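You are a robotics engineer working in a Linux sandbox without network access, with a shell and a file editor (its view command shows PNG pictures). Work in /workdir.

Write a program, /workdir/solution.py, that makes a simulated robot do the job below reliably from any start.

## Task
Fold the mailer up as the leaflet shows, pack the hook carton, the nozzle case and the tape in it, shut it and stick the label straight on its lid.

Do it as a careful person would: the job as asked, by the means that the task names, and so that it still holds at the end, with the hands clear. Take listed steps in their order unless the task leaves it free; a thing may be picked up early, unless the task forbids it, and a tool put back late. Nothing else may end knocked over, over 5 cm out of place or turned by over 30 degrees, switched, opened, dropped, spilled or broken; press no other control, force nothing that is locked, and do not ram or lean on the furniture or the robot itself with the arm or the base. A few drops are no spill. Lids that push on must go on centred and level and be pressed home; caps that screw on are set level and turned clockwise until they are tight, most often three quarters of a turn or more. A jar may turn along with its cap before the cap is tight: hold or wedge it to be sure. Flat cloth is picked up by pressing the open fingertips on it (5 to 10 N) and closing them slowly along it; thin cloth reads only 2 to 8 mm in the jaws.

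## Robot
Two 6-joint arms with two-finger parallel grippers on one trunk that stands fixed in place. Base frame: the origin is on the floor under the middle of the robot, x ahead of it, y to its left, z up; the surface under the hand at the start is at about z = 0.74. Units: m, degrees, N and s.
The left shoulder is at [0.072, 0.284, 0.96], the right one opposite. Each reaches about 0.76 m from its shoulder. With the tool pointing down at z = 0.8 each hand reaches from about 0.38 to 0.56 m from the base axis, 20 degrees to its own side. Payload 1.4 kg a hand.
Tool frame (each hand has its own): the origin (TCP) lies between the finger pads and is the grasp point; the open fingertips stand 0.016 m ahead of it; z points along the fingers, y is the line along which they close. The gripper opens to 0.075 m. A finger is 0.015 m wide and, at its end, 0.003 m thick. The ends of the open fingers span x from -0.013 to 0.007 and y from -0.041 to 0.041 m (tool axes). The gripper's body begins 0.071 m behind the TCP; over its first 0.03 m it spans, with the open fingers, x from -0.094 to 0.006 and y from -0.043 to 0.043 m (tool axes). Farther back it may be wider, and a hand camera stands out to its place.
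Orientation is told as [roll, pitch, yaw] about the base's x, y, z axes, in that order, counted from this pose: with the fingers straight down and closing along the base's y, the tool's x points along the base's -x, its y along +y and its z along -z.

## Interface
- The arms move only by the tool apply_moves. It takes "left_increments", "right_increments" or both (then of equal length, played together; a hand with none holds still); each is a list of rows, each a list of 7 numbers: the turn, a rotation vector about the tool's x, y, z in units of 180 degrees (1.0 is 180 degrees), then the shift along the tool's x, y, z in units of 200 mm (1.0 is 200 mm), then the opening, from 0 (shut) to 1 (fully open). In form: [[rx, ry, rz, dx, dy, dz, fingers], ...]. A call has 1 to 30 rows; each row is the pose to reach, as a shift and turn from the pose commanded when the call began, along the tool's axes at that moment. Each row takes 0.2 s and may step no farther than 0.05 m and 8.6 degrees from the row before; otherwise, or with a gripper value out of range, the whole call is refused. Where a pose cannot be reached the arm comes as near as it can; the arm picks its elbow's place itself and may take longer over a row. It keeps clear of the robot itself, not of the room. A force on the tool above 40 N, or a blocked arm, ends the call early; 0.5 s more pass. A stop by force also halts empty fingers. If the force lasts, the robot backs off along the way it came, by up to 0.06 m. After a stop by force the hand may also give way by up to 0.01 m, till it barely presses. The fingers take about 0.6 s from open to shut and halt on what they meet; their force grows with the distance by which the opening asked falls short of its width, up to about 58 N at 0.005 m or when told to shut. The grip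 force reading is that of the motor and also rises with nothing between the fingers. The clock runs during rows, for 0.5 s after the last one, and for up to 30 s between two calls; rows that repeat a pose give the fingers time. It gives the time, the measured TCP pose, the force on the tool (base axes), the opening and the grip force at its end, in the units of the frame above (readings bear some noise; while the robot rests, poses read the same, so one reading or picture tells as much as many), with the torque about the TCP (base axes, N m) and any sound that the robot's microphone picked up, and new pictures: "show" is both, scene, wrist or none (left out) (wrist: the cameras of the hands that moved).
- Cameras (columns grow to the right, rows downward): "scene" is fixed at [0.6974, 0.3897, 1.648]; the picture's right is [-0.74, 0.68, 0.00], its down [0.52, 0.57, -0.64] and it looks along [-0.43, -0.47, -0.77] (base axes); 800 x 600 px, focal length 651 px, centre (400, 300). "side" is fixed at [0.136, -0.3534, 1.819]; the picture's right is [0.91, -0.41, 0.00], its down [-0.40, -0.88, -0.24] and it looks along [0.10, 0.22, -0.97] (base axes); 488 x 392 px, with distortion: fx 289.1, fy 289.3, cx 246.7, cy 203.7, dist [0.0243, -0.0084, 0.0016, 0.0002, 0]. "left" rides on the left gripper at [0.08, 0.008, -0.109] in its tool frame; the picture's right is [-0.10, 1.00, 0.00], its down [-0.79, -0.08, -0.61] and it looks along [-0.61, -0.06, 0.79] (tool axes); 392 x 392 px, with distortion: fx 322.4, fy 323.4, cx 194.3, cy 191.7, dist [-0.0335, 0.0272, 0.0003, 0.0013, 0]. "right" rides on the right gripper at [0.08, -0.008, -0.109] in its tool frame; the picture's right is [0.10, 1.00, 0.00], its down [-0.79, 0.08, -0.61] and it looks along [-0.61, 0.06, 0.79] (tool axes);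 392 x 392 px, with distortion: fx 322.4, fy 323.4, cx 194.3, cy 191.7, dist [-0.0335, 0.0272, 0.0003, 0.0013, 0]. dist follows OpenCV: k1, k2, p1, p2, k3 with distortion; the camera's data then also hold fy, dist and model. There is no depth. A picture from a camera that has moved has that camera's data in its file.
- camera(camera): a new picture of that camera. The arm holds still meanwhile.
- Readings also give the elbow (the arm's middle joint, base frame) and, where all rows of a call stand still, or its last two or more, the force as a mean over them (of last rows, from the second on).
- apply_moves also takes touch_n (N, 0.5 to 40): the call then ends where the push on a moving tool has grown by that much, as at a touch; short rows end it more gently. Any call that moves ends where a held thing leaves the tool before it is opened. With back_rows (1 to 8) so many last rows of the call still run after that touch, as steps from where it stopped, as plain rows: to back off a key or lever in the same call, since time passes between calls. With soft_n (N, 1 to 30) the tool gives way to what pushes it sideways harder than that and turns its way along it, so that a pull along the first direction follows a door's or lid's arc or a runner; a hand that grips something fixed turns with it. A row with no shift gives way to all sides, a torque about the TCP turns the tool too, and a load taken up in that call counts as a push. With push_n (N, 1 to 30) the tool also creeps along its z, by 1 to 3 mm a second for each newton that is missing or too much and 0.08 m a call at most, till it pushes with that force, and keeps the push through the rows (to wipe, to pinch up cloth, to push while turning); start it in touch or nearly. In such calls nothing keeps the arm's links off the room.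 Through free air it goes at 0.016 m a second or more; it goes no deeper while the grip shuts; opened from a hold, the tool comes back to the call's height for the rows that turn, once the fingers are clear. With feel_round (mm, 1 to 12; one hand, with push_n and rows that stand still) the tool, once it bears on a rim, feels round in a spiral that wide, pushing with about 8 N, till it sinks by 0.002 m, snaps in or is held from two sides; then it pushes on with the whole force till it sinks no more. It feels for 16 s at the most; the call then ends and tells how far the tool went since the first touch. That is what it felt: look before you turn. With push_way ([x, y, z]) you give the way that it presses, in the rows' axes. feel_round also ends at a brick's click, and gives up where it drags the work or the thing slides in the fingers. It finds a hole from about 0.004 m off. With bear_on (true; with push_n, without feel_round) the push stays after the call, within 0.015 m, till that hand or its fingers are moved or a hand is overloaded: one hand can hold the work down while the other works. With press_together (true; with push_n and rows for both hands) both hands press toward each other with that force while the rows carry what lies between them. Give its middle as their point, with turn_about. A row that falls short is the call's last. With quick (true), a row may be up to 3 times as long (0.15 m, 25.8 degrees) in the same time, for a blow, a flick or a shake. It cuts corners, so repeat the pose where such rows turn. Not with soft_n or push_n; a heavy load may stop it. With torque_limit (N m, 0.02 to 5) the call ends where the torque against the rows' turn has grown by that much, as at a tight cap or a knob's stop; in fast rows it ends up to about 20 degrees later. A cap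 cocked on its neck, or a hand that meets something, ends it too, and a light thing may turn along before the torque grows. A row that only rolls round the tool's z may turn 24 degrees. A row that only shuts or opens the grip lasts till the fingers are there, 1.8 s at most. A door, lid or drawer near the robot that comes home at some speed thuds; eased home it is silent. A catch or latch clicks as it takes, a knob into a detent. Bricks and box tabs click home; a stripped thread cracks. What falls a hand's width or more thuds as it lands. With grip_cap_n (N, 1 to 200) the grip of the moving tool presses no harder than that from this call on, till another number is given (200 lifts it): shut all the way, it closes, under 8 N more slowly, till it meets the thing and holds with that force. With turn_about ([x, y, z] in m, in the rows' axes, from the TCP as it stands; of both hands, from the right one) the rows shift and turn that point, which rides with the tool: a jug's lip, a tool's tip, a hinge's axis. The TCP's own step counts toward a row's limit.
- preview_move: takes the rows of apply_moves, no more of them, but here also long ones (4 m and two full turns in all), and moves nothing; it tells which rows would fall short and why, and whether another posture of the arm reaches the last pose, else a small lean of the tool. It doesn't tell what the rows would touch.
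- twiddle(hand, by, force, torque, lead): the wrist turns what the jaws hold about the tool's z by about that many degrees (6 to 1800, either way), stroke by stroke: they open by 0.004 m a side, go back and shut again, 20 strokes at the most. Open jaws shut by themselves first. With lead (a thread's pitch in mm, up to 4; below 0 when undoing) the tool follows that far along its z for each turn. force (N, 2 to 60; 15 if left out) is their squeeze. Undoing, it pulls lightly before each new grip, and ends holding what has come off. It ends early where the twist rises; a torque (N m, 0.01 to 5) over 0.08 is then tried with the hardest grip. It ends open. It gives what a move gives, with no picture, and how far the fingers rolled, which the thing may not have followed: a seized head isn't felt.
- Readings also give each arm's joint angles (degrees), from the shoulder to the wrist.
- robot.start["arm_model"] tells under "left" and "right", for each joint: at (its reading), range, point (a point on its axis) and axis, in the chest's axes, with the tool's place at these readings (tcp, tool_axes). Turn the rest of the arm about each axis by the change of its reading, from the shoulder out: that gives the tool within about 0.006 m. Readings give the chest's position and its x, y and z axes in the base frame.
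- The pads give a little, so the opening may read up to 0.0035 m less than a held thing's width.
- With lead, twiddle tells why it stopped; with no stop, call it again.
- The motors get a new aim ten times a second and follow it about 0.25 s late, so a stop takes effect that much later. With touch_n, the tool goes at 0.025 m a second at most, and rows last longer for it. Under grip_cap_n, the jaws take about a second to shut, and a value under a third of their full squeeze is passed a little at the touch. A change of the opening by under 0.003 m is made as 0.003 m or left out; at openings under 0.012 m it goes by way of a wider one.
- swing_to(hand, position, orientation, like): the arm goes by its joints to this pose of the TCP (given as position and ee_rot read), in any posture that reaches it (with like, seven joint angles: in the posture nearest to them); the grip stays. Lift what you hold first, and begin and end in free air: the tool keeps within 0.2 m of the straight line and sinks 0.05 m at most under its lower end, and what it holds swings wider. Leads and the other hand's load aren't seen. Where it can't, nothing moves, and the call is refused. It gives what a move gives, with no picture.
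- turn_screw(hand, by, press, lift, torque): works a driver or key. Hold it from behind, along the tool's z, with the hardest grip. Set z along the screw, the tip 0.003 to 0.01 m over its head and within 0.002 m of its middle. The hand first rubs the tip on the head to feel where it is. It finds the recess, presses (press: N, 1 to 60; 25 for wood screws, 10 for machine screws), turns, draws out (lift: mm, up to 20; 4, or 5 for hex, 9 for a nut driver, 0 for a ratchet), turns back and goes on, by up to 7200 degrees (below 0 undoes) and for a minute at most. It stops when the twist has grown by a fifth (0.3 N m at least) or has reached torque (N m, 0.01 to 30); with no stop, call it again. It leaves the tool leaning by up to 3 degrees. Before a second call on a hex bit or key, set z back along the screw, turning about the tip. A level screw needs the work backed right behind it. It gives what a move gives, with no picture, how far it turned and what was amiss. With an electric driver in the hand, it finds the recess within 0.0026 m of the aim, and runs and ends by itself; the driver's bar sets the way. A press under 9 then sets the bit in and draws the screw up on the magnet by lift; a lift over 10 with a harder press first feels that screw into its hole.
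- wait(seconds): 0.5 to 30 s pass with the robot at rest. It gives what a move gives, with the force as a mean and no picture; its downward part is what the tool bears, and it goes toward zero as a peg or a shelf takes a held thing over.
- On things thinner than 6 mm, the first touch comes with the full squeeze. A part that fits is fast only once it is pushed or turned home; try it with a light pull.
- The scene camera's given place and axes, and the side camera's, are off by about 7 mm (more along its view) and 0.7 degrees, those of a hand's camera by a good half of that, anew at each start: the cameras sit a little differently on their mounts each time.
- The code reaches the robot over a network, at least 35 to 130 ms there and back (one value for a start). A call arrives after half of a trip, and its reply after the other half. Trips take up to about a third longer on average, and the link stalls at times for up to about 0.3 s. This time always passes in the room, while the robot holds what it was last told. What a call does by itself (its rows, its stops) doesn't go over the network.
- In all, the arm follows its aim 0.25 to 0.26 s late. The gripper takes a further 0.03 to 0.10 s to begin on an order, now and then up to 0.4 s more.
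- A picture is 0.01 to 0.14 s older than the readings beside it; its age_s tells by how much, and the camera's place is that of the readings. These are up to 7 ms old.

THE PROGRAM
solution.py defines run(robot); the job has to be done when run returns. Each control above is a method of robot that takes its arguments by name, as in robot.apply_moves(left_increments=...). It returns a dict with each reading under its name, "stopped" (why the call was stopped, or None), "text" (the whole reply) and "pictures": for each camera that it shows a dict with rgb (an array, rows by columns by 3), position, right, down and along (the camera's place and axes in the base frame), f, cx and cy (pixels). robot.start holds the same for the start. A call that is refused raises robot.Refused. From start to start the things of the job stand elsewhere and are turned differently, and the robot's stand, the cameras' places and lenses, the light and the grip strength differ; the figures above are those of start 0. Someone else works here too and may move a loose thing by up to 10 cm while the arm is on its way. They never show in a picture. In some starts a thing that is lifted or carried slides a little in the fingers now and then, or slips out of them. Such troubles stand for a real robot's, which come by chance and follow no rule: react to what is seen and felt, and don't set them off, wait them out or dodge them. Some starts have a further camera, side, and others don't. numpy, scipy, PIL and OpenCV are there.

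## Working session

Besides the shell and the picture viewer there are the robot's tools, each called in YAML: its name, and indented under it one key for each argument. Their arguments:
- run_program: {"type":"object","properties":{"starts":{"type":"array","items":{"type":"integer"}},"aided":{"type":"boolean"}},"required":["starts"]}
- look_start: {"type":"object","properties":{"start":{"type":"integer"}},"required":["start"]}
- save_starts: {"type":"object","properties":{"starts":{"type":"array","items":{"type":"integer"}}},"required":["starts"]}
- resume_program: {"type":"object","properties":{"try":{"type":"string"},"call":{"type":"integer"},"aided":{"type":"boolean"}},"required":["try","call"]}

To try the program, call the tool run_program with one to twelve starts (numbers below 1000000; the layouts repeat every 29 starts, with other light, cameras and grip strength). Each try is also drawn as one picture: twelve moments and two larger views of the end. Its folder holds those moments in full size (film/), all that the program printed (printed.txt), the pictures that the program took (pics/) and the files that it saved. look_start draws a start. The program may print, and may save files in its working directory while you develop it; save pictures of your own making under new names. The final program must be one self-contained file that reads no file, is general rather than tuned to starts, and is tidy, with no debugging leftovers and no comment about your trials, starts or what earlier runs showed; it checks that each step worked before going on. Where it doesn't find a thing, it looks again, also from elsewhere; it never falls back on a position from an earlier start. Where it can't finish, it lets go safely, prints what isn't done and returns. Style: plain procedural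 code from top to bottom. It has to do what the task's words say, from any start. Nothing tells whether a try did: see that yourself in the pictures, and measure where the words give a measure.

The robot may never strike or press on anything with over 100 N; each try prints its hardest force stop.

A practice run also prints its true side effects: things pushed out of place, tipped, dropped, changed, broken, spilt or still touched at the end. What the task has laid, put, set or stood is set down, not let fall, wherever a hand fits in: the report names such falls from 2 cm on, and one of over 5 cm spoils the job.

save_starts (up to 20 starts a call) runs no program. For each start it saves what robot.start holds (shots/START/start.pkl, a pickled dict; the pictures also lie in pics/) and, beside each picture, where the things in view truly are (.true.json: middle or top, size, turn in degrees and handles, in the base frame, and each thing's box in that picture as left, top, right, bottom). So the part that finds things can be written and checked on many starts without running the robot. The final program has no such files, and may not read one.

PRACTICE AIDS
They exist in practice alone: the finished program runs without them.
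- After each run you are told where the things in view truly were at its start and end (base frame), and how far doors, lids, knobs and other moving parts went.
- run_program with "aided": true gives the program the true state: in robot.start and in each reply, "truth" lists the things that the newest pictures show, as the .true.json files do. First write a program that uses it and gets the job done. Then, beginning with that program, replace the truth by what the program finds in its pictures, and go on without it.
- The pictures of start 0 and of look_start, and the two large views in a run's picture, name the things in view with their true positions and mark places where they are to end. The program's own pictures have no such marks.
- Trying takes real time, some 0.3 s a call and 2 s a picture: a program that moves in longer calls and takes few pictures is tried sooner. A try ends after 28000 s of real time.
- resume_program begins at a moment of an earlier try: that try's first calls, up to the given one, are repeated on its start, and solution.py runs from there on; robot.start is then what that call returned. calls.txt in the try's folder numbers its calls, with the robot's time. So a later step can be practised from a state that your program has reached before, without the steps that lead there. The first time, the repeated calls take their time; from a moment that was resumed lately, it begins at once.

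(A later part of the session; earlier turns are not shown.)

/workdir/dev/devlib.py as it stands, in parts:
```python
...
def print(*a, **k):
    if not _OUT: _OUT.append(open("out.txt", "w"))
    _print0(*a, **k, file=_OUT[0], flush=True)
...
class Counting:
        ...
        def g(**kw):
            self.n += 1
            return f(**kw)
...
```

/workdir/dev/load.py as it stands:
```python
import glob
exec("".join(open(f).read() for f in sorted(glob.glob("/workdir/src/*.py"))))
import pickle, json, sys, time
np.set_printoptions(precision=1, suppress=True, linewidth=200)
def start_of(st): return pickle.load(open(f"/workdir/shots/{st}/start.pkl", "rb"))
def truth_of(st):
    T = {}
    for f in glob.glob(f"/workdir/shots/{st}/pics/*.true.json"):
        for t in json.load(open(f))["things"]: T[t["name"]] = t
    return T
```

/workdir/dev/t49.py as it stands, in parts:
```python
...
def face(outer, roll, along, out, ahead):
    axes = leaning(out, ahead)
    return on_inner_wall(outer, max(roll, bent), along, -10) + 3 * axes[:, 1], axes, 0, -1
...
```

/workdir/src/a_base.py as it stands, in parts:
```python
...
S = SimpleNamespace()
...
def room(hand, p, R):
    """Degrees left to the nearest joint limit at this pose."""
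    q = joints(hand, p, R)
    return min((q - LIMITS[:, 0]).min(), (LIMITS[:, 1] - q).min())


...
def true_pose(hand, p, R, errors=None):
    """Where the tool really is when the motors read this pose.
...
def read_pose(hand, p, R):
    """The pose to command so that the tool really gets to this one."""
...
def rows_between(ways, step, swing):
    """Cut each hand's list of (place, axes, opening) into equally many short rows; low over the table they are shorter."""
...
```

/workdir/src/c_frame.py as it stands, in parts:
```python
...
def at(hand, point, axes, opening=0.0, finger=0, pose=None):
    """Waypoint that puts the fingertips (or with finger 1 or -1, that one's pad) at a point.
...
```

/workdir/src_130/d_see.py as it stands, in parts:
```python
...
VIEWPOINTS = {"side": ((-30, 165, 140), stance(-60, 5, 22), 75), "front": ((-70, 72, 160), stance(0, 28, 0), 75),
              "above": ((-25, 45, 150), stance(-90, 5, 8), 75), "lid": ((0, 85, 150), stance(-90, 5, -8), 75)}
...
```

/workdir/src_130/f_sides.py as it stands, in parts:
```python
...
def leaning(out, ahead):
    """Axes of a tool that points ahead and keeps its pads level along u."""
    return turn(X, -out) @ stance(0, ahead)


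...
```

```bash
cd /workdir && cat src/a_base.py src/c_frame.py src/d_z_place.py src/z_run.py
```

```text
"""Fold a roll-end mailer, pack three things in it, shut it and label it.

Lengths are in metres unless a name or comment says mm; angles are in degrees.
The mailer's frame has its origin on the table under the middle of the base panel,
u toward the lid, v to the left and z up.
"""
import re
from collections import namedtuple
from types import SimpleNamespace

import cv2
import numpy as np
from scipy.ndimage import map_coordinates
from scipy.optimize import least_squares
from scipy.spatial.transform import Rotation

HANDS = ("left", "right")
SIGN = {"left": 1, "right": -1}
TABLE = 0.74
JAW = 0.075
STIFFNESS = 4.5  # of an arm against an upward push at its stiffest, N per mm
JOINT_STIFFNESS = np.array([250, 350, 170, 15, 14, 11])  # N m per radian
X, Y, Z = np.eye(3)
DOWN = np.diag([-1.0, 1.0, -1.0])
TIP = np.array([0.0, 0.0, 0.016])
LIMITS = np.array([[-148, 173], [-88, 118], [25, 175], [-88, 88], [2, 178], [-118, 118]], float)
UPPER_ARM, FOREARM, WRIST_LINK = 0.264, (0.245, 0.06), 0.074
WRIST = np.array([-0.044, 0.0, -0.1663])

S = SimpleNamespace()


class Failed(Exception):
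    """A step that did not work and cannot be made good."""


# ---------------------------------------------------------------- geometry

def turn(axis, degrees):
    """Rotation matrix about a unit axis."""
    return cv2.Rodrigues(np.asarray(axis, float) * np.radians(degrees))[0]


def turn_of(R):
    """Rotation vector of a matrix, in degrees."""
    return Rotation.from_matrix(R).as_rotvec(degrees=True)


def unit(v):
    return np.asarray(v, float) / np.linalg.norm(v)


def from_angles(angles):
    return Rotation.from_euler("xyz", angles, degrees=True).as_matrix() @ DOWN


# ---------------------------------------------------------------- arms

def joints(hand, p, R):
    """Joint angles for a tool pose; beyond the arm's length, those of the stretched arm."""
    s = SIGN[hand]
    wrist = p + R @ WRIST - [0.06, 0.3 * s, 0.96]
    heading = np.arctan2(wrist[1], wrist[0])
    out = np.array([np.cos(heading), np.sin(heading), 0.0])
    across = np.array([-out[1], out[0], 0.0])
    pitch = np.arctan2(R[:, 2] @ out, R[2, 2]) % (2 * np.pi)
    link = np.sin(pitch) * out + np.cos(pitch) * Z
    hinge = np.cos(pitch) * -out + np.sin(pitch) * Z
    end = wrist - WRIST_LINK * link
    r, h, fore = end @ out - 0.02, end[2], np.hypot(*FOREARM)
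    cosine = (r * r + h * h - UPPER_ARM ** 2 - fore ** 2) / (2 * UPPER_ARM * fore)
    bend = np.arccos(np.clip(cosine, -1, 1))
    shoulder = np.arctan2(r, h) - np.arctan2(fore * np.sin(bend), UPPER_ARM + fore * np.cos(bend))
    elbow = bend + np.arctan2(FOREARM[1], FOREARM[0])
    lean = np.pi / 2 + s * np.arcsin(np.clip(R[:, 2] @ across, -1, 1))
    roll = s * np.arctan2(-R[:, 1] @ hinge, -R[:, 0] @ hinge)
    return np.degrees([-s * heading, shoulder, elbow, pitch - shoulder - elbow, lean, roll])


def arm_chain(hand, q):
    """Points along the arm from its shoulder to its wrist at these joint angles, and the tool's axes."""
    s = SIGN[hand]
    R = turn(Z, -s * q[0])
    chain = [np.array([0.06, 0.3 * s, 0.96]) + 0.02 * R[:, 0]]
    for angle, bulge, link in zip(q[1:4], (0, FOREARM[1], 0.055), (UPPER_ARM * Z, FOREARM[0] * Z - FOREARM[1] * X, WRIST_LINK * Z)):
        R = R @ turn(Y, angle)
        chain += [chain[-1] + R @ [-bulge, 0, 0.06], chain[-1] + R @ link]
    return chain, R @ turn(X, -s * (q[4] - 90)) @ turn(Z, -s * q[5])


def tool_pose(hand, q):
    chain, R = arm_chain(hand, q)
    return chain[-1] - R @ WRIST, R


def room(hand, p, R):
    """Degrees left to the nearest joint limit at this pose."""
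    q = joints(hand, p, R)
    return min((q - LIMITS[:, 0]).min(), (LIMITS[:, 1] - q).min())


def leeway(hand, p, R):
    """Spare mm between the gripper or its camera and the robot's platform and shoulders; joint limits count likewise."""
    points = p + np.array([[-0.044, 0, -0.09], [-0.044, 0, -0.16], [-0.044, 0, -0.2], [0.07, 0, -0.12]]) @ R.T
    points[:, 1] = np.abs(points[:, 1])
    gaps = [np.linalg.norm(np.maximum(np.abs(points - centre) - half, 0), axis=1)
            for centre, half in (([0, 0, 0.82], [0.15, 0.432, 0.03]), ([0.06, 0.3, 0.92], [0.05, 0.05, 0.08]))]
    return min(4 * (room(hand, *read_pose(hand, p, R)) - 3), (1000 * np.array(gaps) - [68, 68, 68, 50]).min())


def within_reach(hand, choices, what):
    """Of (poses, result) pairs, the first result whose poses all have leeway, or else the one that lacks least."""
    best = (-12, None)
    for poses, result in choices:
        least = min(leeway(hand, *pose[:2]) for pose in poses)
        if least > 0:
            return result
        best = max(best, (least, result), key=lambda choice: choice[0])
    if best[1] is None:
        raise Failed("the %s is out of reach" % what)
    return best[1]


def true_pose(hand, p, R, errors=None):
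    """Where the tool really is when the motors read this pose.

    The errors are six joint offsets, a shift of the arm's foot (mm) and the sag of two joints.
    """
    e = S.errors[hand] if errors is None else errors
    q = joints(hand, p, R)
    beyond = p - tool_pose(hand, q)[0] if q[2] < LIMITS[2, 0] else 0
    q = q + e[:6]
    q[2] += e[9] * np.sin(np.radians(q[1] + q[2]))
    q[3] += e[10] * np.sin(np.radians(q[1] + q[2] + q[3]))
    p, R = tool_pose(hand, q)
    return p + beyond + e[6:9] / 1000, R


def read_pose(hand, p, R):
    """The pose to command so that the tool really gets to this one."""
    aim_p, aim_R = p, R
    for _ in range(3):
        got_p, got_R = true_pose(hand, aim_p, aim_R)
        aim_p, aim_R = aim_p + p - got_p, R @ got_R.T @ aim_R
    return aim_p, Rotation.from_matrix(aim_R).as_matrix()


def reading(hand):
    return np.array(S.last[hand + "_position"]), from_angles(S.last[hand + "_ee_rot"])


def where(hand):
    """The true pose of the TCP now."""
    return true_pose(hand, *reading(hand))


def aim(hand):
    """The true pose that the hand was last sent to."""
    return true_pose(hand, *S.command[hand])


def rows_between(ways, step, swing):
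    """Cut each hand's list of (place, axes, opening) into equally many short rows; low over the table they are shorter."""
    rows = {hand: [] for hand in ways}
    now = {hand: aim(hand) for hand in ways}
    for index in range(max(len(way) for way in ways.values())):
        goal = {hand: way[min(index, len(way) - 1)] for hand, way in ways.items()}
        shift = {hand: goal[hand][0] - now[hand][0] for hand in ways}
        spin = {hand: turn_of(goal[hand][1] @ now[hand][1].T) for hand in ways}
        stride = min(step, 0.02) if min(goal[hand][0][2] for hand in ways) < TABLE + 0.1 else step
        count = max(max(np.linalg.norm(shift[h]) / stride, np.linalg.norm(spin[h]) / swing) for h in ways)
        count = max(1, int(np.ceil(count - 0.01)))
        for hand in ways:
            for part in np.arange(1, count + 1) / count:
                pose = now[hand][0] + part * shift[hand], turn(spin[hand], part) @ now[hand][1]
                rows[hand].append((*read_pose(hand, *pose), goal[hand][2]))
            now[hand] = goal[hand][:2]
    return rows


def send(rows, **options):
    """One call of up to 30 rows. Tells why it stopped early, if it did."""
    increments = {}
    for hand in rows:
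        p0, R0 = S.command[hand]
        increments[hand + "_increments"] = [
            [*(turn_of(R0.T @ R) / 180), *(R0.T @ (p - p0) / 0.2), float(np.clip(opening / JAW, 0, 1))]
            for p, R, opening in rows[hand]]
    S.last = S.robot.apply_moves(**increments, **options)
    S.heard += re.findall(r"click|thud", S.last["text"])
    stopped = S.last["stopped"]
    shorts = re.findall(r"(left|right) hand out of reach.*?\(row (\d+):.*?short by ([\d.]+) m", S.last["text"])
    for hand in rows:
        p, R, S.opening[hand] = rows[hand][int(shorts[0][1]) - 1 if shorts else -1]
        S.command[hand] = reading(hand) if stopped else (p, R)
    # A row that falls short ends the call; the command then lies so much nearer to where the hand is.
    for hand, _, missing in shorts:
        (p, R), (read_p, read_R) = S.command[hand], reading(hand)
        part = min(1, (float(missing) + 0.002) / (np.linalg.norm(read_p - p) + 1e-6))
        S.command[hand] = p + part * (read_p - p), turn(turn_of(read_R @ R.T), part) @ R
    if stopped:
        # A stop also takes the load off the idle hand, which may be holding the mailer down.
        for hand in set(HANDS) - set(rows):
            before, S.command[hand] = aim(hand), reading(hand)
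            if np.linalg.norm(before[0] - aim(hand)[0]) > 0.004 and "left the tool" in stopped:
                send(rows_between({hand: [(*before, S.opening[hand])]}, 0.01, 5))
    return stopped or shorts and "out of reach"


def move(ways, step=0.035, swing=7.5, rest=0, **options):
    """Take one or both hands through their waypoints; False if they stopped or fell short.

    Whatever slips off the fingers ends a call; the move then goes on.
    """
    rows = rows_between(ways, step, swing)
    rows = {hand: way + way[-1:] * rest for hand, way in rows.items()}
    while all(rows.values()):
        S.stopped = send({hand: way[:30] for hand, way in rows.items()}, **options)
        slipped = re.search(r"row (\d+).*left the tool", S.stopped or "")
        if slipped:
            ahead = {hand: way[int(slipped[1]) - 1:] for hand, way in rows.items()}
            rows = rows_between({hand: [(*true_pose(hand, p, R), opening) for p, R, opening in way]
                                 for hand, way in ahead.items()}, step, swing)
        elif S.stopped:
            return False
        else:
            rows = {hand: way[30:] for hand, way in rows.items()}
    return True


def go(hand, p, R, opening=None, **options):
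    return move({hand: [(p, R, S.opening[hand] if opening is None else opening)]}, **options)


def travel(goals, **options):
    """Take hands through free air to their waypoints by turning each joint evenly."""
    ways = {}
    for hand, (p, R, opening) in goals.items():
        between = np.linspace(joints(hand, *aim(hand)), joints(hand, p, R), 5)[1:-1]
        ways[hand] = [(*tool_pose(hand, q), opening) for q in between] + [(p, R, opening)]
    return move(ways, step=0.045, **options)


def park_pose(hand):
    return np.array([0.29, 0.38 * SIGN[hand], 0.97]), DOWN, S.opening[hand]


def park(*hands):
    travel({hand: park_pose(hand) for hand in hands})


def begin(robot):
    S.robot, S.last, S.heard = robot, robot.start, []
    S.command = {hand: reading(hand) for hand in HANDS}
    S.opening = {hand: S.last[hand + "_opening"] for hand in HANDS}
    S.errors = {hand: np.zeros(17) for hand in HANDS}
    S.fixed = {name: camera_of(picture) for name, picture in robot.start["pictures"].items() if name not in HANDS}
    S.folds, S.locked, S.mount = dict.fromkeys(HINGES, 0.0), set(), {}
    for hand in HANDS:
        camera, (p, R) = camera_of(robot.start["pictures"][hand]), reading(hand)
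        S.mount[hand] = camera._replace(p=R.T @ (camera.p - p), R=R.T @ camera.R)




# ---------------------------------------------------------------- poses in the mailer's frame

def stance(yaw=0.0, ahead=0.0, out=0.0):
    """Axes of the left tool in the mailer's frame.

    From pointing down with the camera toward the robot, it is turned about the vertical (90 puts the camera
    inward), leans outward and then points so far ahead.
    """
    return turn(Y, -ahead) @ turn(X, -out) @ turn(Z, yaw) @ DOWN


def at(hand, point, axes, opening=0.0, finger=0, pose=None):
    """Waypoint that puts the fingertips (or with finger 1 or -1, that one's pad) at a point.

    Point and opening are in mm, in the frame of the mailer or of the given pose. All is told as for the left hand
    and mirrored for the right.
    """
    origin, frame = frame_of(S.pose if pose is None else pose)
    mirror = np.diag([1, SIGN[hand], 1])
    p = (np.array(point) - finger * opening / 2 * axes[:, 1]) / 1000 - axes @ TIP
    return origin + frame @ mirror @ p, frame @ mirror @ axes @ mirror, opening / 1000


def trace(hand, way, pose=None, **options):
    """Take the fingertips along waypoints, each given as for at()."""
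    return move({hand: [at(hand, *stop, pose=pose) for stop in way]}, **options)


def polar(angle, along, above=0.0):
    """Level distance from a crease and height of a point on a panel that is folded up by this angle."""
    c, s = np.cos(np.radians(angle)), np.sin(np.radians(angle))
    return along * c - above * s, 1.5 + along * s + above * c


def lag(hand):
    """How far the fingertips are held back from where they were sent (mm, told as for the left hand)."""
    (p, R), (aim_p, aim_R) = where(hand), aim(hand)
    return frame_of(S.pose)[1].T @ (p + R @ TIP - aim_p - aim_R @ TIP) * 1000 * [1, SIGN[hand], 1]


def tip_height(hand):
    p, R = where(hand)
    return ((p + R @ TIP)[2] - TABLE) * 1000


def bear_down(force, *hands):
    """Lower or raise the hands till each presses down with about that force."""
    for _ in range(14):
        missing = {hand: force - S.last[hand + "_ft_force"][2] for hand in hands}
        if max(map(abs, missing.values())) < 2.5:
            break
        if min(map(tip_height, hands)) < -15:
            raise Failed("there is no table under the hand")
        move({hand: [(aim(hand)[0] - Z * missing[hand] / STIFFNESS / 1000, aim(hand)[1], S.opening[hand])]
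              for hand in hands}, step=0.005)


def lean_on(hand, force=16):
    """Press what the hand holds straight down on the table, by loading each joint with its share of the force."""
    q, missing = joints(hand, *reading(hand)), Z * force
    slopes = np.array([tool_pose(hand, q + 0.01 * e)[0] - tool_pose(hand, q)[0] for e in np.eye(6)]) / np.radians(0.01)
    for _ in range(3):
        q = q - np.degrees(slopes @ missing / JOINT_STIFFNESS)
        reached = go(hand, *true_pose(hand, *tool_pose(hand, q)), step=0.01, swing=3)
        missing = Z * (force - S.last[hand + "_ft_force"][2]) * 0.7
        if missing[2] < 2.5 or not reached:
            break
    rep("lean", hand)  #dev


def hold(hand, u, v, axes):
    """Pin the card to the table with the fingertips."""
    travel({hand: at(hand, (u, v, 70), axes)})
    trace(hand, [((u, v, 14), axes)])
    trace(hand, [((u, v, 3), axes)], step=0.006)
    bear_down(13, hand)


def feel_table(hand, stop):
    """Press a fingertip on the table at this stop, and tell how far over the stop the table is felt (mm)."""
    point, *rest = stop
    trace(hand, [(np.add(point, [0, 0, 12]), *rest)])
    trace(hand, [stop], step=0.005)
    start = tip_height(hand) - lag(hand)[2]
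    bear_down(13, hand)
    return tip_height(hand) - start


def lift_edge(hand, u, v, length, top=48, opening=55):
    """Pry a flat side panel off the table: one pad pushes on its cut edge and takes it up briskly by friction.

    While the edge is on the pad it holds the fingers back, which tells that it came along.
    """
    def pad(out, z):
        return (u, v + out, z), stance(0, 3, 8), opening, 1

    trace(hand, [pad(10, 50)])
    for push in (14, 17, 11, 20):
        floor = feel_table(hand, pad(10, 0))
        trace(hand, [pad(9, floor - 0.5), pad(-push, floor - 0.5)], step=0.005)
        arc = [polar(angle, length) for angle in np.linspace(0, top, 4)[1:]]
        trace(hand, [pad(out - length - push, floor + z - 2.5) for out, z in arc], step=0.02)
        held = lag(hand)[1] > 6.5
        print("lift: floor %.1f held %.1f" % (floor, lag(hand)[1]))  #dev
        trace(hand, [pad(12, 45)])
        if held:
            return
    raise Failed("a panel does not come off the table")


def pause(seconds):
    S.last = S.robot.wait(seconds=seconds)


# ---------------------------------------------------------------- room on the table

# What the mailer and the hands take up low over the table in each part of the job (u, v in mm).
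FOOTPRINTS = {
    "flat": [(-120, -140), (-55, -228), (55, -228), (120, -201), (197, -138), (283, -70), (283, 70), (197, 138),
             (55, 228), (-55, 228), (-120, 140)],
    "walls": [(-120, -207), (-55, -228), (55, -228), (55, 228), (-55, 228), (-120, 180)],
    "right side": [(-90, -130), (-15, -250), (45, -250), (55, 228), (-55, 228)],
    "left side": [(-180, 215), (-45, 330), (80, 330), (180, 270), (60, -130), (-60, -130)],
    "wings": [(-60, -110), (60, -110), (75, 300), (15, 300), (-180, 110)],
    "box": [(-60, -100), (60, -100), (60, 180), (-180, 180)]}


def gap_between(*outlines):
    """Distance between two outlines; below 0, how deep one reaches into the other."""
    return min(-cv2.pointPolygonTest(np.float32(other), point.tolist(), True) for corners, other in (outlines, outlines[::-1])
               for point in np.linspace(corners, np.roll(corners, -1, 0), 8).reshape(-1, 2))


def free_y(footprint, spots, low, high):
    """The y, near the present one, at which a footprint clears the tray and the feeder at each (x, yaw)."""
    def merit(y):
        gap = min(gap_between(FOOTPRINTS[footprint] @ turn(Z, yaw)[:2, :2].T / 1000 + [x, y], obstacle)
                  for x, yaw in spots for obstacle in S.obstacles)
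        return min(gap, 0.035) - 0.05 * abs(y - S.pose[1])

    return max(np.arange(low, high + 0.001, 0.005), key=merit)


def note_obstacles(views):
    """Outlines of the tray, in which the things lie in a row, and of the feeder with its label."""
    goods, label = np.array([search(name, views)[:2] for name in GOODS]), search("label", views)
    row = max((a - b for a in goods for b in goods), key=np.linalg.norm)
    S.obstacles = [patch(*bounds) @ turn(Z, yaw)[:2, :2].T / 1000 + centre for bounds, yaw, centre in (
        ((-130, 130, -65, 65), np.degrees(np.arctan2(row[1], row[0])), goods.mean(0)), ((-46, 96, -60, 60), label[2], label[:2]))]


def drag_blank(goal):
    """Slide the flat blank to a new pose under both hands' fingertips, sideways first, making up for what the arms give."""
    start, axes = S.pose, stance(-90, 5, 15)
    nearest = max(0.37, S.edge + 0.03 + max(0, start[0] - goal[0]))
    along = {hand: np.clip(1000 * (nearest - at(hand, (0, 115, 0), axes)[0][0]), -75, 85) for hand in HANDS}
    travel({hand: at(hand, (along[hand], 115, 70), axes) for hand in HANDS})
    move({hand: [at(hand, (along[hand], 115, 14), axes)] for hand in HANDS}, step=0.01)
    bear_down(12, *HANDS)
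    landed = {hand: where(hand)[0] - at(hand, (along[hand], 115, 0), axes)[0] for hand in HANDS}
    aside, poses = np.array([start[0], goal[1], start[2]]), []
    for a, b in ((start, aside), (aside, goal)):
        poses += [*np.linspace(a, b, int(np.abs((b - a) / [0.03, 0.03, 6]).max()) + 2)[1:], b]
    for S.pose in poses:
        ways = {}
        for hand in HANDS:
            p, R, _ = at(hand, (along[hand], 115, 0), axes)
            p = p + landed[hand] + np.clip(aim(hand)[0] - where(hand)[0], -0.02, 0.02)
            ways[hand] = [(np.r_[p[:2], aim(hand)[0][2]], R, 0)]
        move(ways, step=0.01, swing=3)
        bear_down(12, *HANDS)
    rep("dragged")  #dev
    move({hand: [(where(hand)[0], aim(hand)[1], 0), at(hand, (along[hand], 115, 90), axes)] for hand in HANDS}, step=0.015)
    park(*HANDS)


def see_blank():
    """Set the flat blank's rough pose; gives the fixed cameras' views."""
    views = [look(name) for name in S.fixed]
    score, S.pose = find_blank(views)
    if score < 0.4 * len(views):
        score, S.pose = find_blank(views + [look(hand) for hand in HANDS])
    print("blank %.2f" % score, S.pose * [1000, 1000, 1])  #dev
    if score < 0.4 * len(views):
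        raise Failed("the flat mailer is not found")
    return views


def note_edge():
    """The table is only known to reach as near to the robot as the blank lay at first: nothing is pressed nearer."""
    pictures = S.robot.start["pictures"]
    _, first = find_blank([View(name, camera, pictures[name]["rgb"], {}) for name, camera in S.fixed.items()])
    S.edge = min(first[0] - 0.12, 0.352)
    S.home = max(0.39, S.edge + 0.072)


def find_mailer():
    """Bring the blank within easy reach, and use it as the target that calibrates the arms and the cameras."""
    move({hand: [park_pose(hand)] for hand in HANDS}, step=0.045)
    note_obstacles(see_blank())
    note_edge()
    for attempt in range(6):
        x = max(np.clip(S.pose[0], 0.3, 0.35), S.edge + 0.03)
        goal = np.array([x, free_y("flat", [(x, 4)], -0.13, 0.1), 4])
        if attempt < 4 and (np.abs(S.pose - goal) > [0.021, 0.016, 4.5]).any():
            drag_blank(goal)
            see_blank()
            continue
        pose, surveys = S.pose, {hand: survey(hand, S.pose) for hand in HANDS}
        views = see_blank()
        print("sightings", [len(sightings) for sightings, _ in surveys.values()])  #dev
        if (np.abs(S.pose - pose) < [0.008, 0.008, 3]).all() and min(len(sightings) for sightings, _ in surveys.values()) > 3:
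            break
    else:
        raise Failed("the mailer is not seen well enough")
    S.pose = calibrate(pose, surveys)
    for view in views:
        camera, _, count = fit_outline(view, S.pose, reach=15)
        if count >= 80:
            S.fixed[view.name] = camera
    note_obstacles([view._replace(camera=S.fixed[view.name]) for view in views])
    note_edge()


# ---------------------------------------------------------------- the job

def withdraw():
    """Let go of whatever the hands hold and take them clear."""
    for hand in HANDS:
        try:
            let_go(hand, min(75, S.last[hand + "_opening"] * 1000 + 20), 50)
            p, R = aim(hand)
            go(hand, np.r_[p[:2], max(p[2], TABLE + 0.16)], R)
            park(hand)
        except S.robot.Refused:
            print("The %s hand could not be taken clear." % hand)


def run(robot):
    steps = [(find_mailer, "finding the mailer"), (raise_walls, "raising the front and back wall"),
             (prepare_sides, "folding the ears in"), (lock_sides, "locking the side walls"), (pack, "packing"),
             (crease_lid, "folding the flap and the wings"), (close, "shutting the lid"), (label, "labelling")]
    begin(robot)
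    for index, (step, _) in enumerate(steps):
        try:
            step()
        except (Failed, robot.Refused) as reason:
            withdraw()
            print("Stopped: %s. Not done: %s." % (reason, ", ".join(name for _, name in steps[index:])))
            return
    print("The mailer is folded, packed, shut and labelled.")
```

```bash
cd /workdir && cat dev/t49.py; cat mk.sh; cat dev/e4.py; cat dev/e7.py; cat dev/pr.sh; cat dev/sec.sh; nproc
```

```text
__name__ = "x"; exec(open("/workdir/dev/t43.py").read())
class R0: pass
r = R0(); r.start = start_of(13); begin(r)
T = truth_of(13); print(T.get("label feeder"))
ck = pickle.load(open("runs/135_start158/ck_2.pkl","rb")); S.errors = ck["errors"]; print("gauge", ck["gauge"]*[1000,1000,1], ck["obstacles"][1]*1000)
L = pickle.load(open("runs/135_start158/log.pkl","rb")); e=[e for e in L if e["tag"]=="lock_sides:9"][-1]
st=e["fit"]; S.pose, S.folds = np.r_[st[:2]/1000, st[5]], dict(zip(HINGES, st[6:])); hand="left"
print({k:round(v) for k,v in S.folds.items() if k.startswith("left")}, [t for x in L if x["tag"]=="lock_sides:9" for t in x["truth"] if "feeder" in t["name"]][:1])
bent = S.folds[hand + " top"] + S.folds[hand + " inner"] - 8
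def face(outer, roll, along, out, ahead):
    axes = leaning(out, ahead)
    return on_inner_wall(outer, max(roll, bent), along, -10) + 3 * axes[:, 1], axes, 0, -1
under = face(np.clip(S.folds[hand + " outer"] - 17, 8, 25), 3, 45, 50, 15); clear = under[0][1] + 24
S.command["left"] = read_pose("left", *at("left", *VIEWPOINTS["side"])[:2])
rows = rows_between({"left":[at("left",*s) for s in [((-10, clear, 120), leaning(40, 15), 0), ((-10, clear, under[0][2] + 2), leaning(50, 15), 0), under]]},0.035,7.5)["left"]
for i,(p,R,o) in enumerate(rows):
    p,R=true_pose("left",p,R); g=G/1000@R.T+p; low=g[g[:,2]<0.82]
    print(i+1, p*1000, "lowest %.0f"%(g[:,2].min()*1000-740), "max y below feeder top", (low[low[:,1].argmax()]*1000 if len(low) else None))
#!/bin/bash
cd /workdir; cat src/*.py dev/devlib.py ${1:-dev/e1.py} > solution.py; python3 -m py_compile solution.py
def run(robot):
    chain(robot)
def run(robot):
    chain(robot, 3, 6, "/workdir/runs/135_start155/ck_3.pkl")
#!/bin/bash
d=$(ls -d /workdir/runs/${1} /workdir/runs/${1}_* 2>/dev/null | tail -1)
grep -v "^ *grip " $d/out.txt | sed 's/LIW=[0-9.]* //; s/RIW=[0-9.]* //; s/LWT=[0-9.]* //; s/RWT=[0-9.]* *//; s/LOW=[0-9.]* //; s/ROW=[0-9.]* *//; s/[LR][FB]E=90[.0?]* //g; s/[LR]O=90?* //g; s/[LR]T=8[01]?* //g; s/[LR]I=9[89]?* //g; s/  */ /g' | cut -c1-140
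#!/bin/bash
# section of a run's log after checkpoint $2 (up to the next one, or $3 more)
/workdir/dev/pr.sh $1 | awk -v a="CK $2 " -v b="CK $(( $2 + ${3:-1} )) " 'index($0,a)==1{p=1} p{print} index($0,b)==1{exit}' | sed 's/\[ /[/g; s/ \]/]/g; s/\. / /g; s/\.\]/]/g'
2
```

```bash
cd /workdir && python3 dev/t49.py 2>&1 | tail -30; cat dev/t43.py | head -40
```

```text
{'name': 'label feeder', 'centre': [0.452, 0.242, 0.777], 'size': [0.12, 0.118, 0.075], 'yaw': -89.0, 'tilt': 0, 'foot_top_z': [0.74, 0.815], 'box': [327, 148, 395, 257]}
gauge [-8.  -2.3 -0.8] [[364. 175.]
 [506. 175.]
 [506. 295.]
 [364. 295.]]
{'left front ear': 87, 'left back ear': 89, 'left wing': -2, 'left outer': 28, 'left top': 2, 'left inner': 0} []
1 [362.   30.9 892.5] lowest 135 max y below feeder top None
2 [363.7  38.1 890.2] lowest 133 max y below feeder top None
3 [365.4  45.4 887.9] lowest 130 max y below feeder top None
4 [367.1  52.6 885.6] lowest 128 max y below feeder top None
5 [368.9  59.9 883.3] lowest 126 max y below feeder top None
6 [370.6  67.2 881. ] lowest 124 max y below feeder top None
7 [372.3  74.4 878.7] lowest 122 max y below feeder top None
8 [374.1  81.7 876.4] lowest 120 max y below feeder top None
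9 [375.8  88.9 874.1] lowest 118 max y below feeder top None
10 [377.5  96.2 871.8] lowest 117 max y below feeder top None
11 [377.5  96.6 852.4] lowest 98 max y below feeder top None
12 [377.5  97.  832.9] lowest 78 max y below feeder top [381.9  88.4 819.8]
13 [377.5  97.3 813.5] lowest 59 max y below feeder top [364.1 124.4 819. ]
14 [377.5  97.7 794.1] lowest 40 max y below feeder top [365.1 190.2 819.4]
15 [377.5  98.1 774.6] lowest 21 max y below feeder top [438.5 218.2 819.4]
16 [377.5  86.1 773.6] lowest 20 max y below feeder top [442.4 207.  819. ]
17 [377.5  74.1 772.6] lowest 19 max y below feeder top [442.4 195.  818. ]
exec(open("/workdir/dev/load.py").read())
from scipy.spatial import cKDTree
def hull_points(opening=0):
    half = opening / 2; pts = []
    for z in np.arange(-71, 16.1, 3):
        x0 = np.interp(z, [-71, -45, -16, 16], [-64, -60, -34, -6]); w = np.interp(z, [-71, -45, -16, 16], [24, 22, 11, 3])
        for s in (1, -1):
            pts += [(x, s * (half + w * k), z) for x in np.linspace(x0, 7, 10) for k in (0, 1)]
    pts += [(x, y, z) for x in np.linspace(-94, 6, 26) for y in np.linspace(-43, 43, 20) for z in (-71, -86, -101)]
    pts += [(-44 + 30 * np.cos(a), 30 * np.sin(a), z) for a in np.arange(0, 6.28, 0.3) for z in np.arange(-200, -100, 8)]
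    return np.array(pts, float)
G = hull_points()
out = np.float32(SIDE_PANELS["wing"][2])
W = np.array([(u, v, 1.5) for u in range(118, 220, 2) for v in range(82, 140, 2) if cv2.pointPolygonTest(out, (u, v), False) >= 0], float)
def clearance(stop, back, wing=0, G=G):
    point, axes, _ = stop; R, p = placings({"back": back, "left wing": wing})["left wing"]
    g = (G - [0, 0, 16]) @ axes.T + point; w = W @ R.T + p
    d, i = cKDTree(w).query(g); k = d.argmin()
    return d[k], ((g[k] - p) @ R)[2] - 1.5, G[k], W[i[k]][:2]
def path(upright, peak=146, first=0, stances=EAR_STANCES["back"], height=83):
    def stop(bend, along, off=5):
        R, p = placings({"back": upright, "left back ear": bend})["left back ear"]
        angles = [np.interp(bend, list(stances), column) for column in zip(*stances.values())]
        return R @ [height, 90 + along, -off] + p, stance(*angles), 0
    return [("in", stop(first, 30, 22))] + [("%.0f" % b, stop(b, np.interp(b, [0, 70, peak], [32, 28, 40]))) for b in np.linspace(first, peak, 10)] + [("o125", stop(125, 43)), ("o105", stop(105, 48)), ("o90", stop(90, 52)), ("o70", stop(70, 45, 14))]
if __name__ == "__main__":
  for name, st in path((62 + 85) / 2):
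    print(name, st[0], " | ".join("%d: %.0f n%.0f g%s" % (b, *clearance(st, b)[:2], np.int32(clearance(st, b)[2])) for b in (62, 74, 86, 95)))
```

```bash
cd /workdir && cat > dev/t50.py <<'EOF'
src = open("/workdir/dev/t49.py").read().split("under = face")[0]
exec(src)
for lean_under, lean_clear in ((50, 50), (40, 35), (38, 30)):
  for outer in (26, 28, 35, 43):
    under = face(np.clip(outer - 17, 8, 25), 3, 45, lean_under, 15); clear = under[0][1] + 24
    S.command["left"] = read_pose("left", *at("left", *VIEWPOINTS["side"])[:2])
    way = [((-10, clear, 120), leaning(min(40, lean_clear), 15), 0), ((-10, clear, under[0][2] + 2), leaning(lean_clear, 15), 0), under, face(25, 8, 45, 50, 15), face(45, 15, 45, 50, 15)]
    rows = rows_between({"left":[at("left",*s) for s in way]},0.035,7.5)["left"]
    best = []
    for i,(p,R,o) in enumerate(rows):
        p,R=true_pose("left",p,R); g=G/1000@R.T+p; low=g[g[:,2]<0.82]
        best.append(low[:,1].max()*1000 if len(low) else 0)
    print(lean_under, lean_clear, outer, np.int32(best[-12:]), "room %.0f" % min(room("left", p, R) for p, R, o in rows))
EOF
python3 dev/t50.py | tail -12
```

```text
50 50 26 [  0 109 177 199 219 207 195 176 149  83  45   0] room 43
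50 50 28 [  0  89 125 190 219 207 195 173 149  83  45   0] room 43
50 50 35 [  0   0   0 104 174 198 188 177 149  83  45   0] room 43
50 50 43 [  0   0   0   0 105 177 167 156 149  83  45   0] room 43
40 35 26 [  0  91 114 141 181 175 170 161 149  83  45   0] room 45
40 35 28 [  0  88 110 138 177 171 166 159 149  83  45   0] room 45
40 35 35 [  0   0  98 119 139 157 150 150 149  83  45   0] room 45
40 35 43 [  0   0   0  94 118 111 106 141 149  83  45   0] room 45
38 30 26 [  0  91 110 134 171 167 165 159 149  83  45   0] room 45
38 30 28 [  0  88 107 131 167 163 161 156 149  83  45   0] room 45
38 30 35 [  0   0  95 112 131 126 146 148 149  83  45   0] room 45
38 30 43 [  0   0   0  92 110 105 102 110 149  83  45   0] room 45
```

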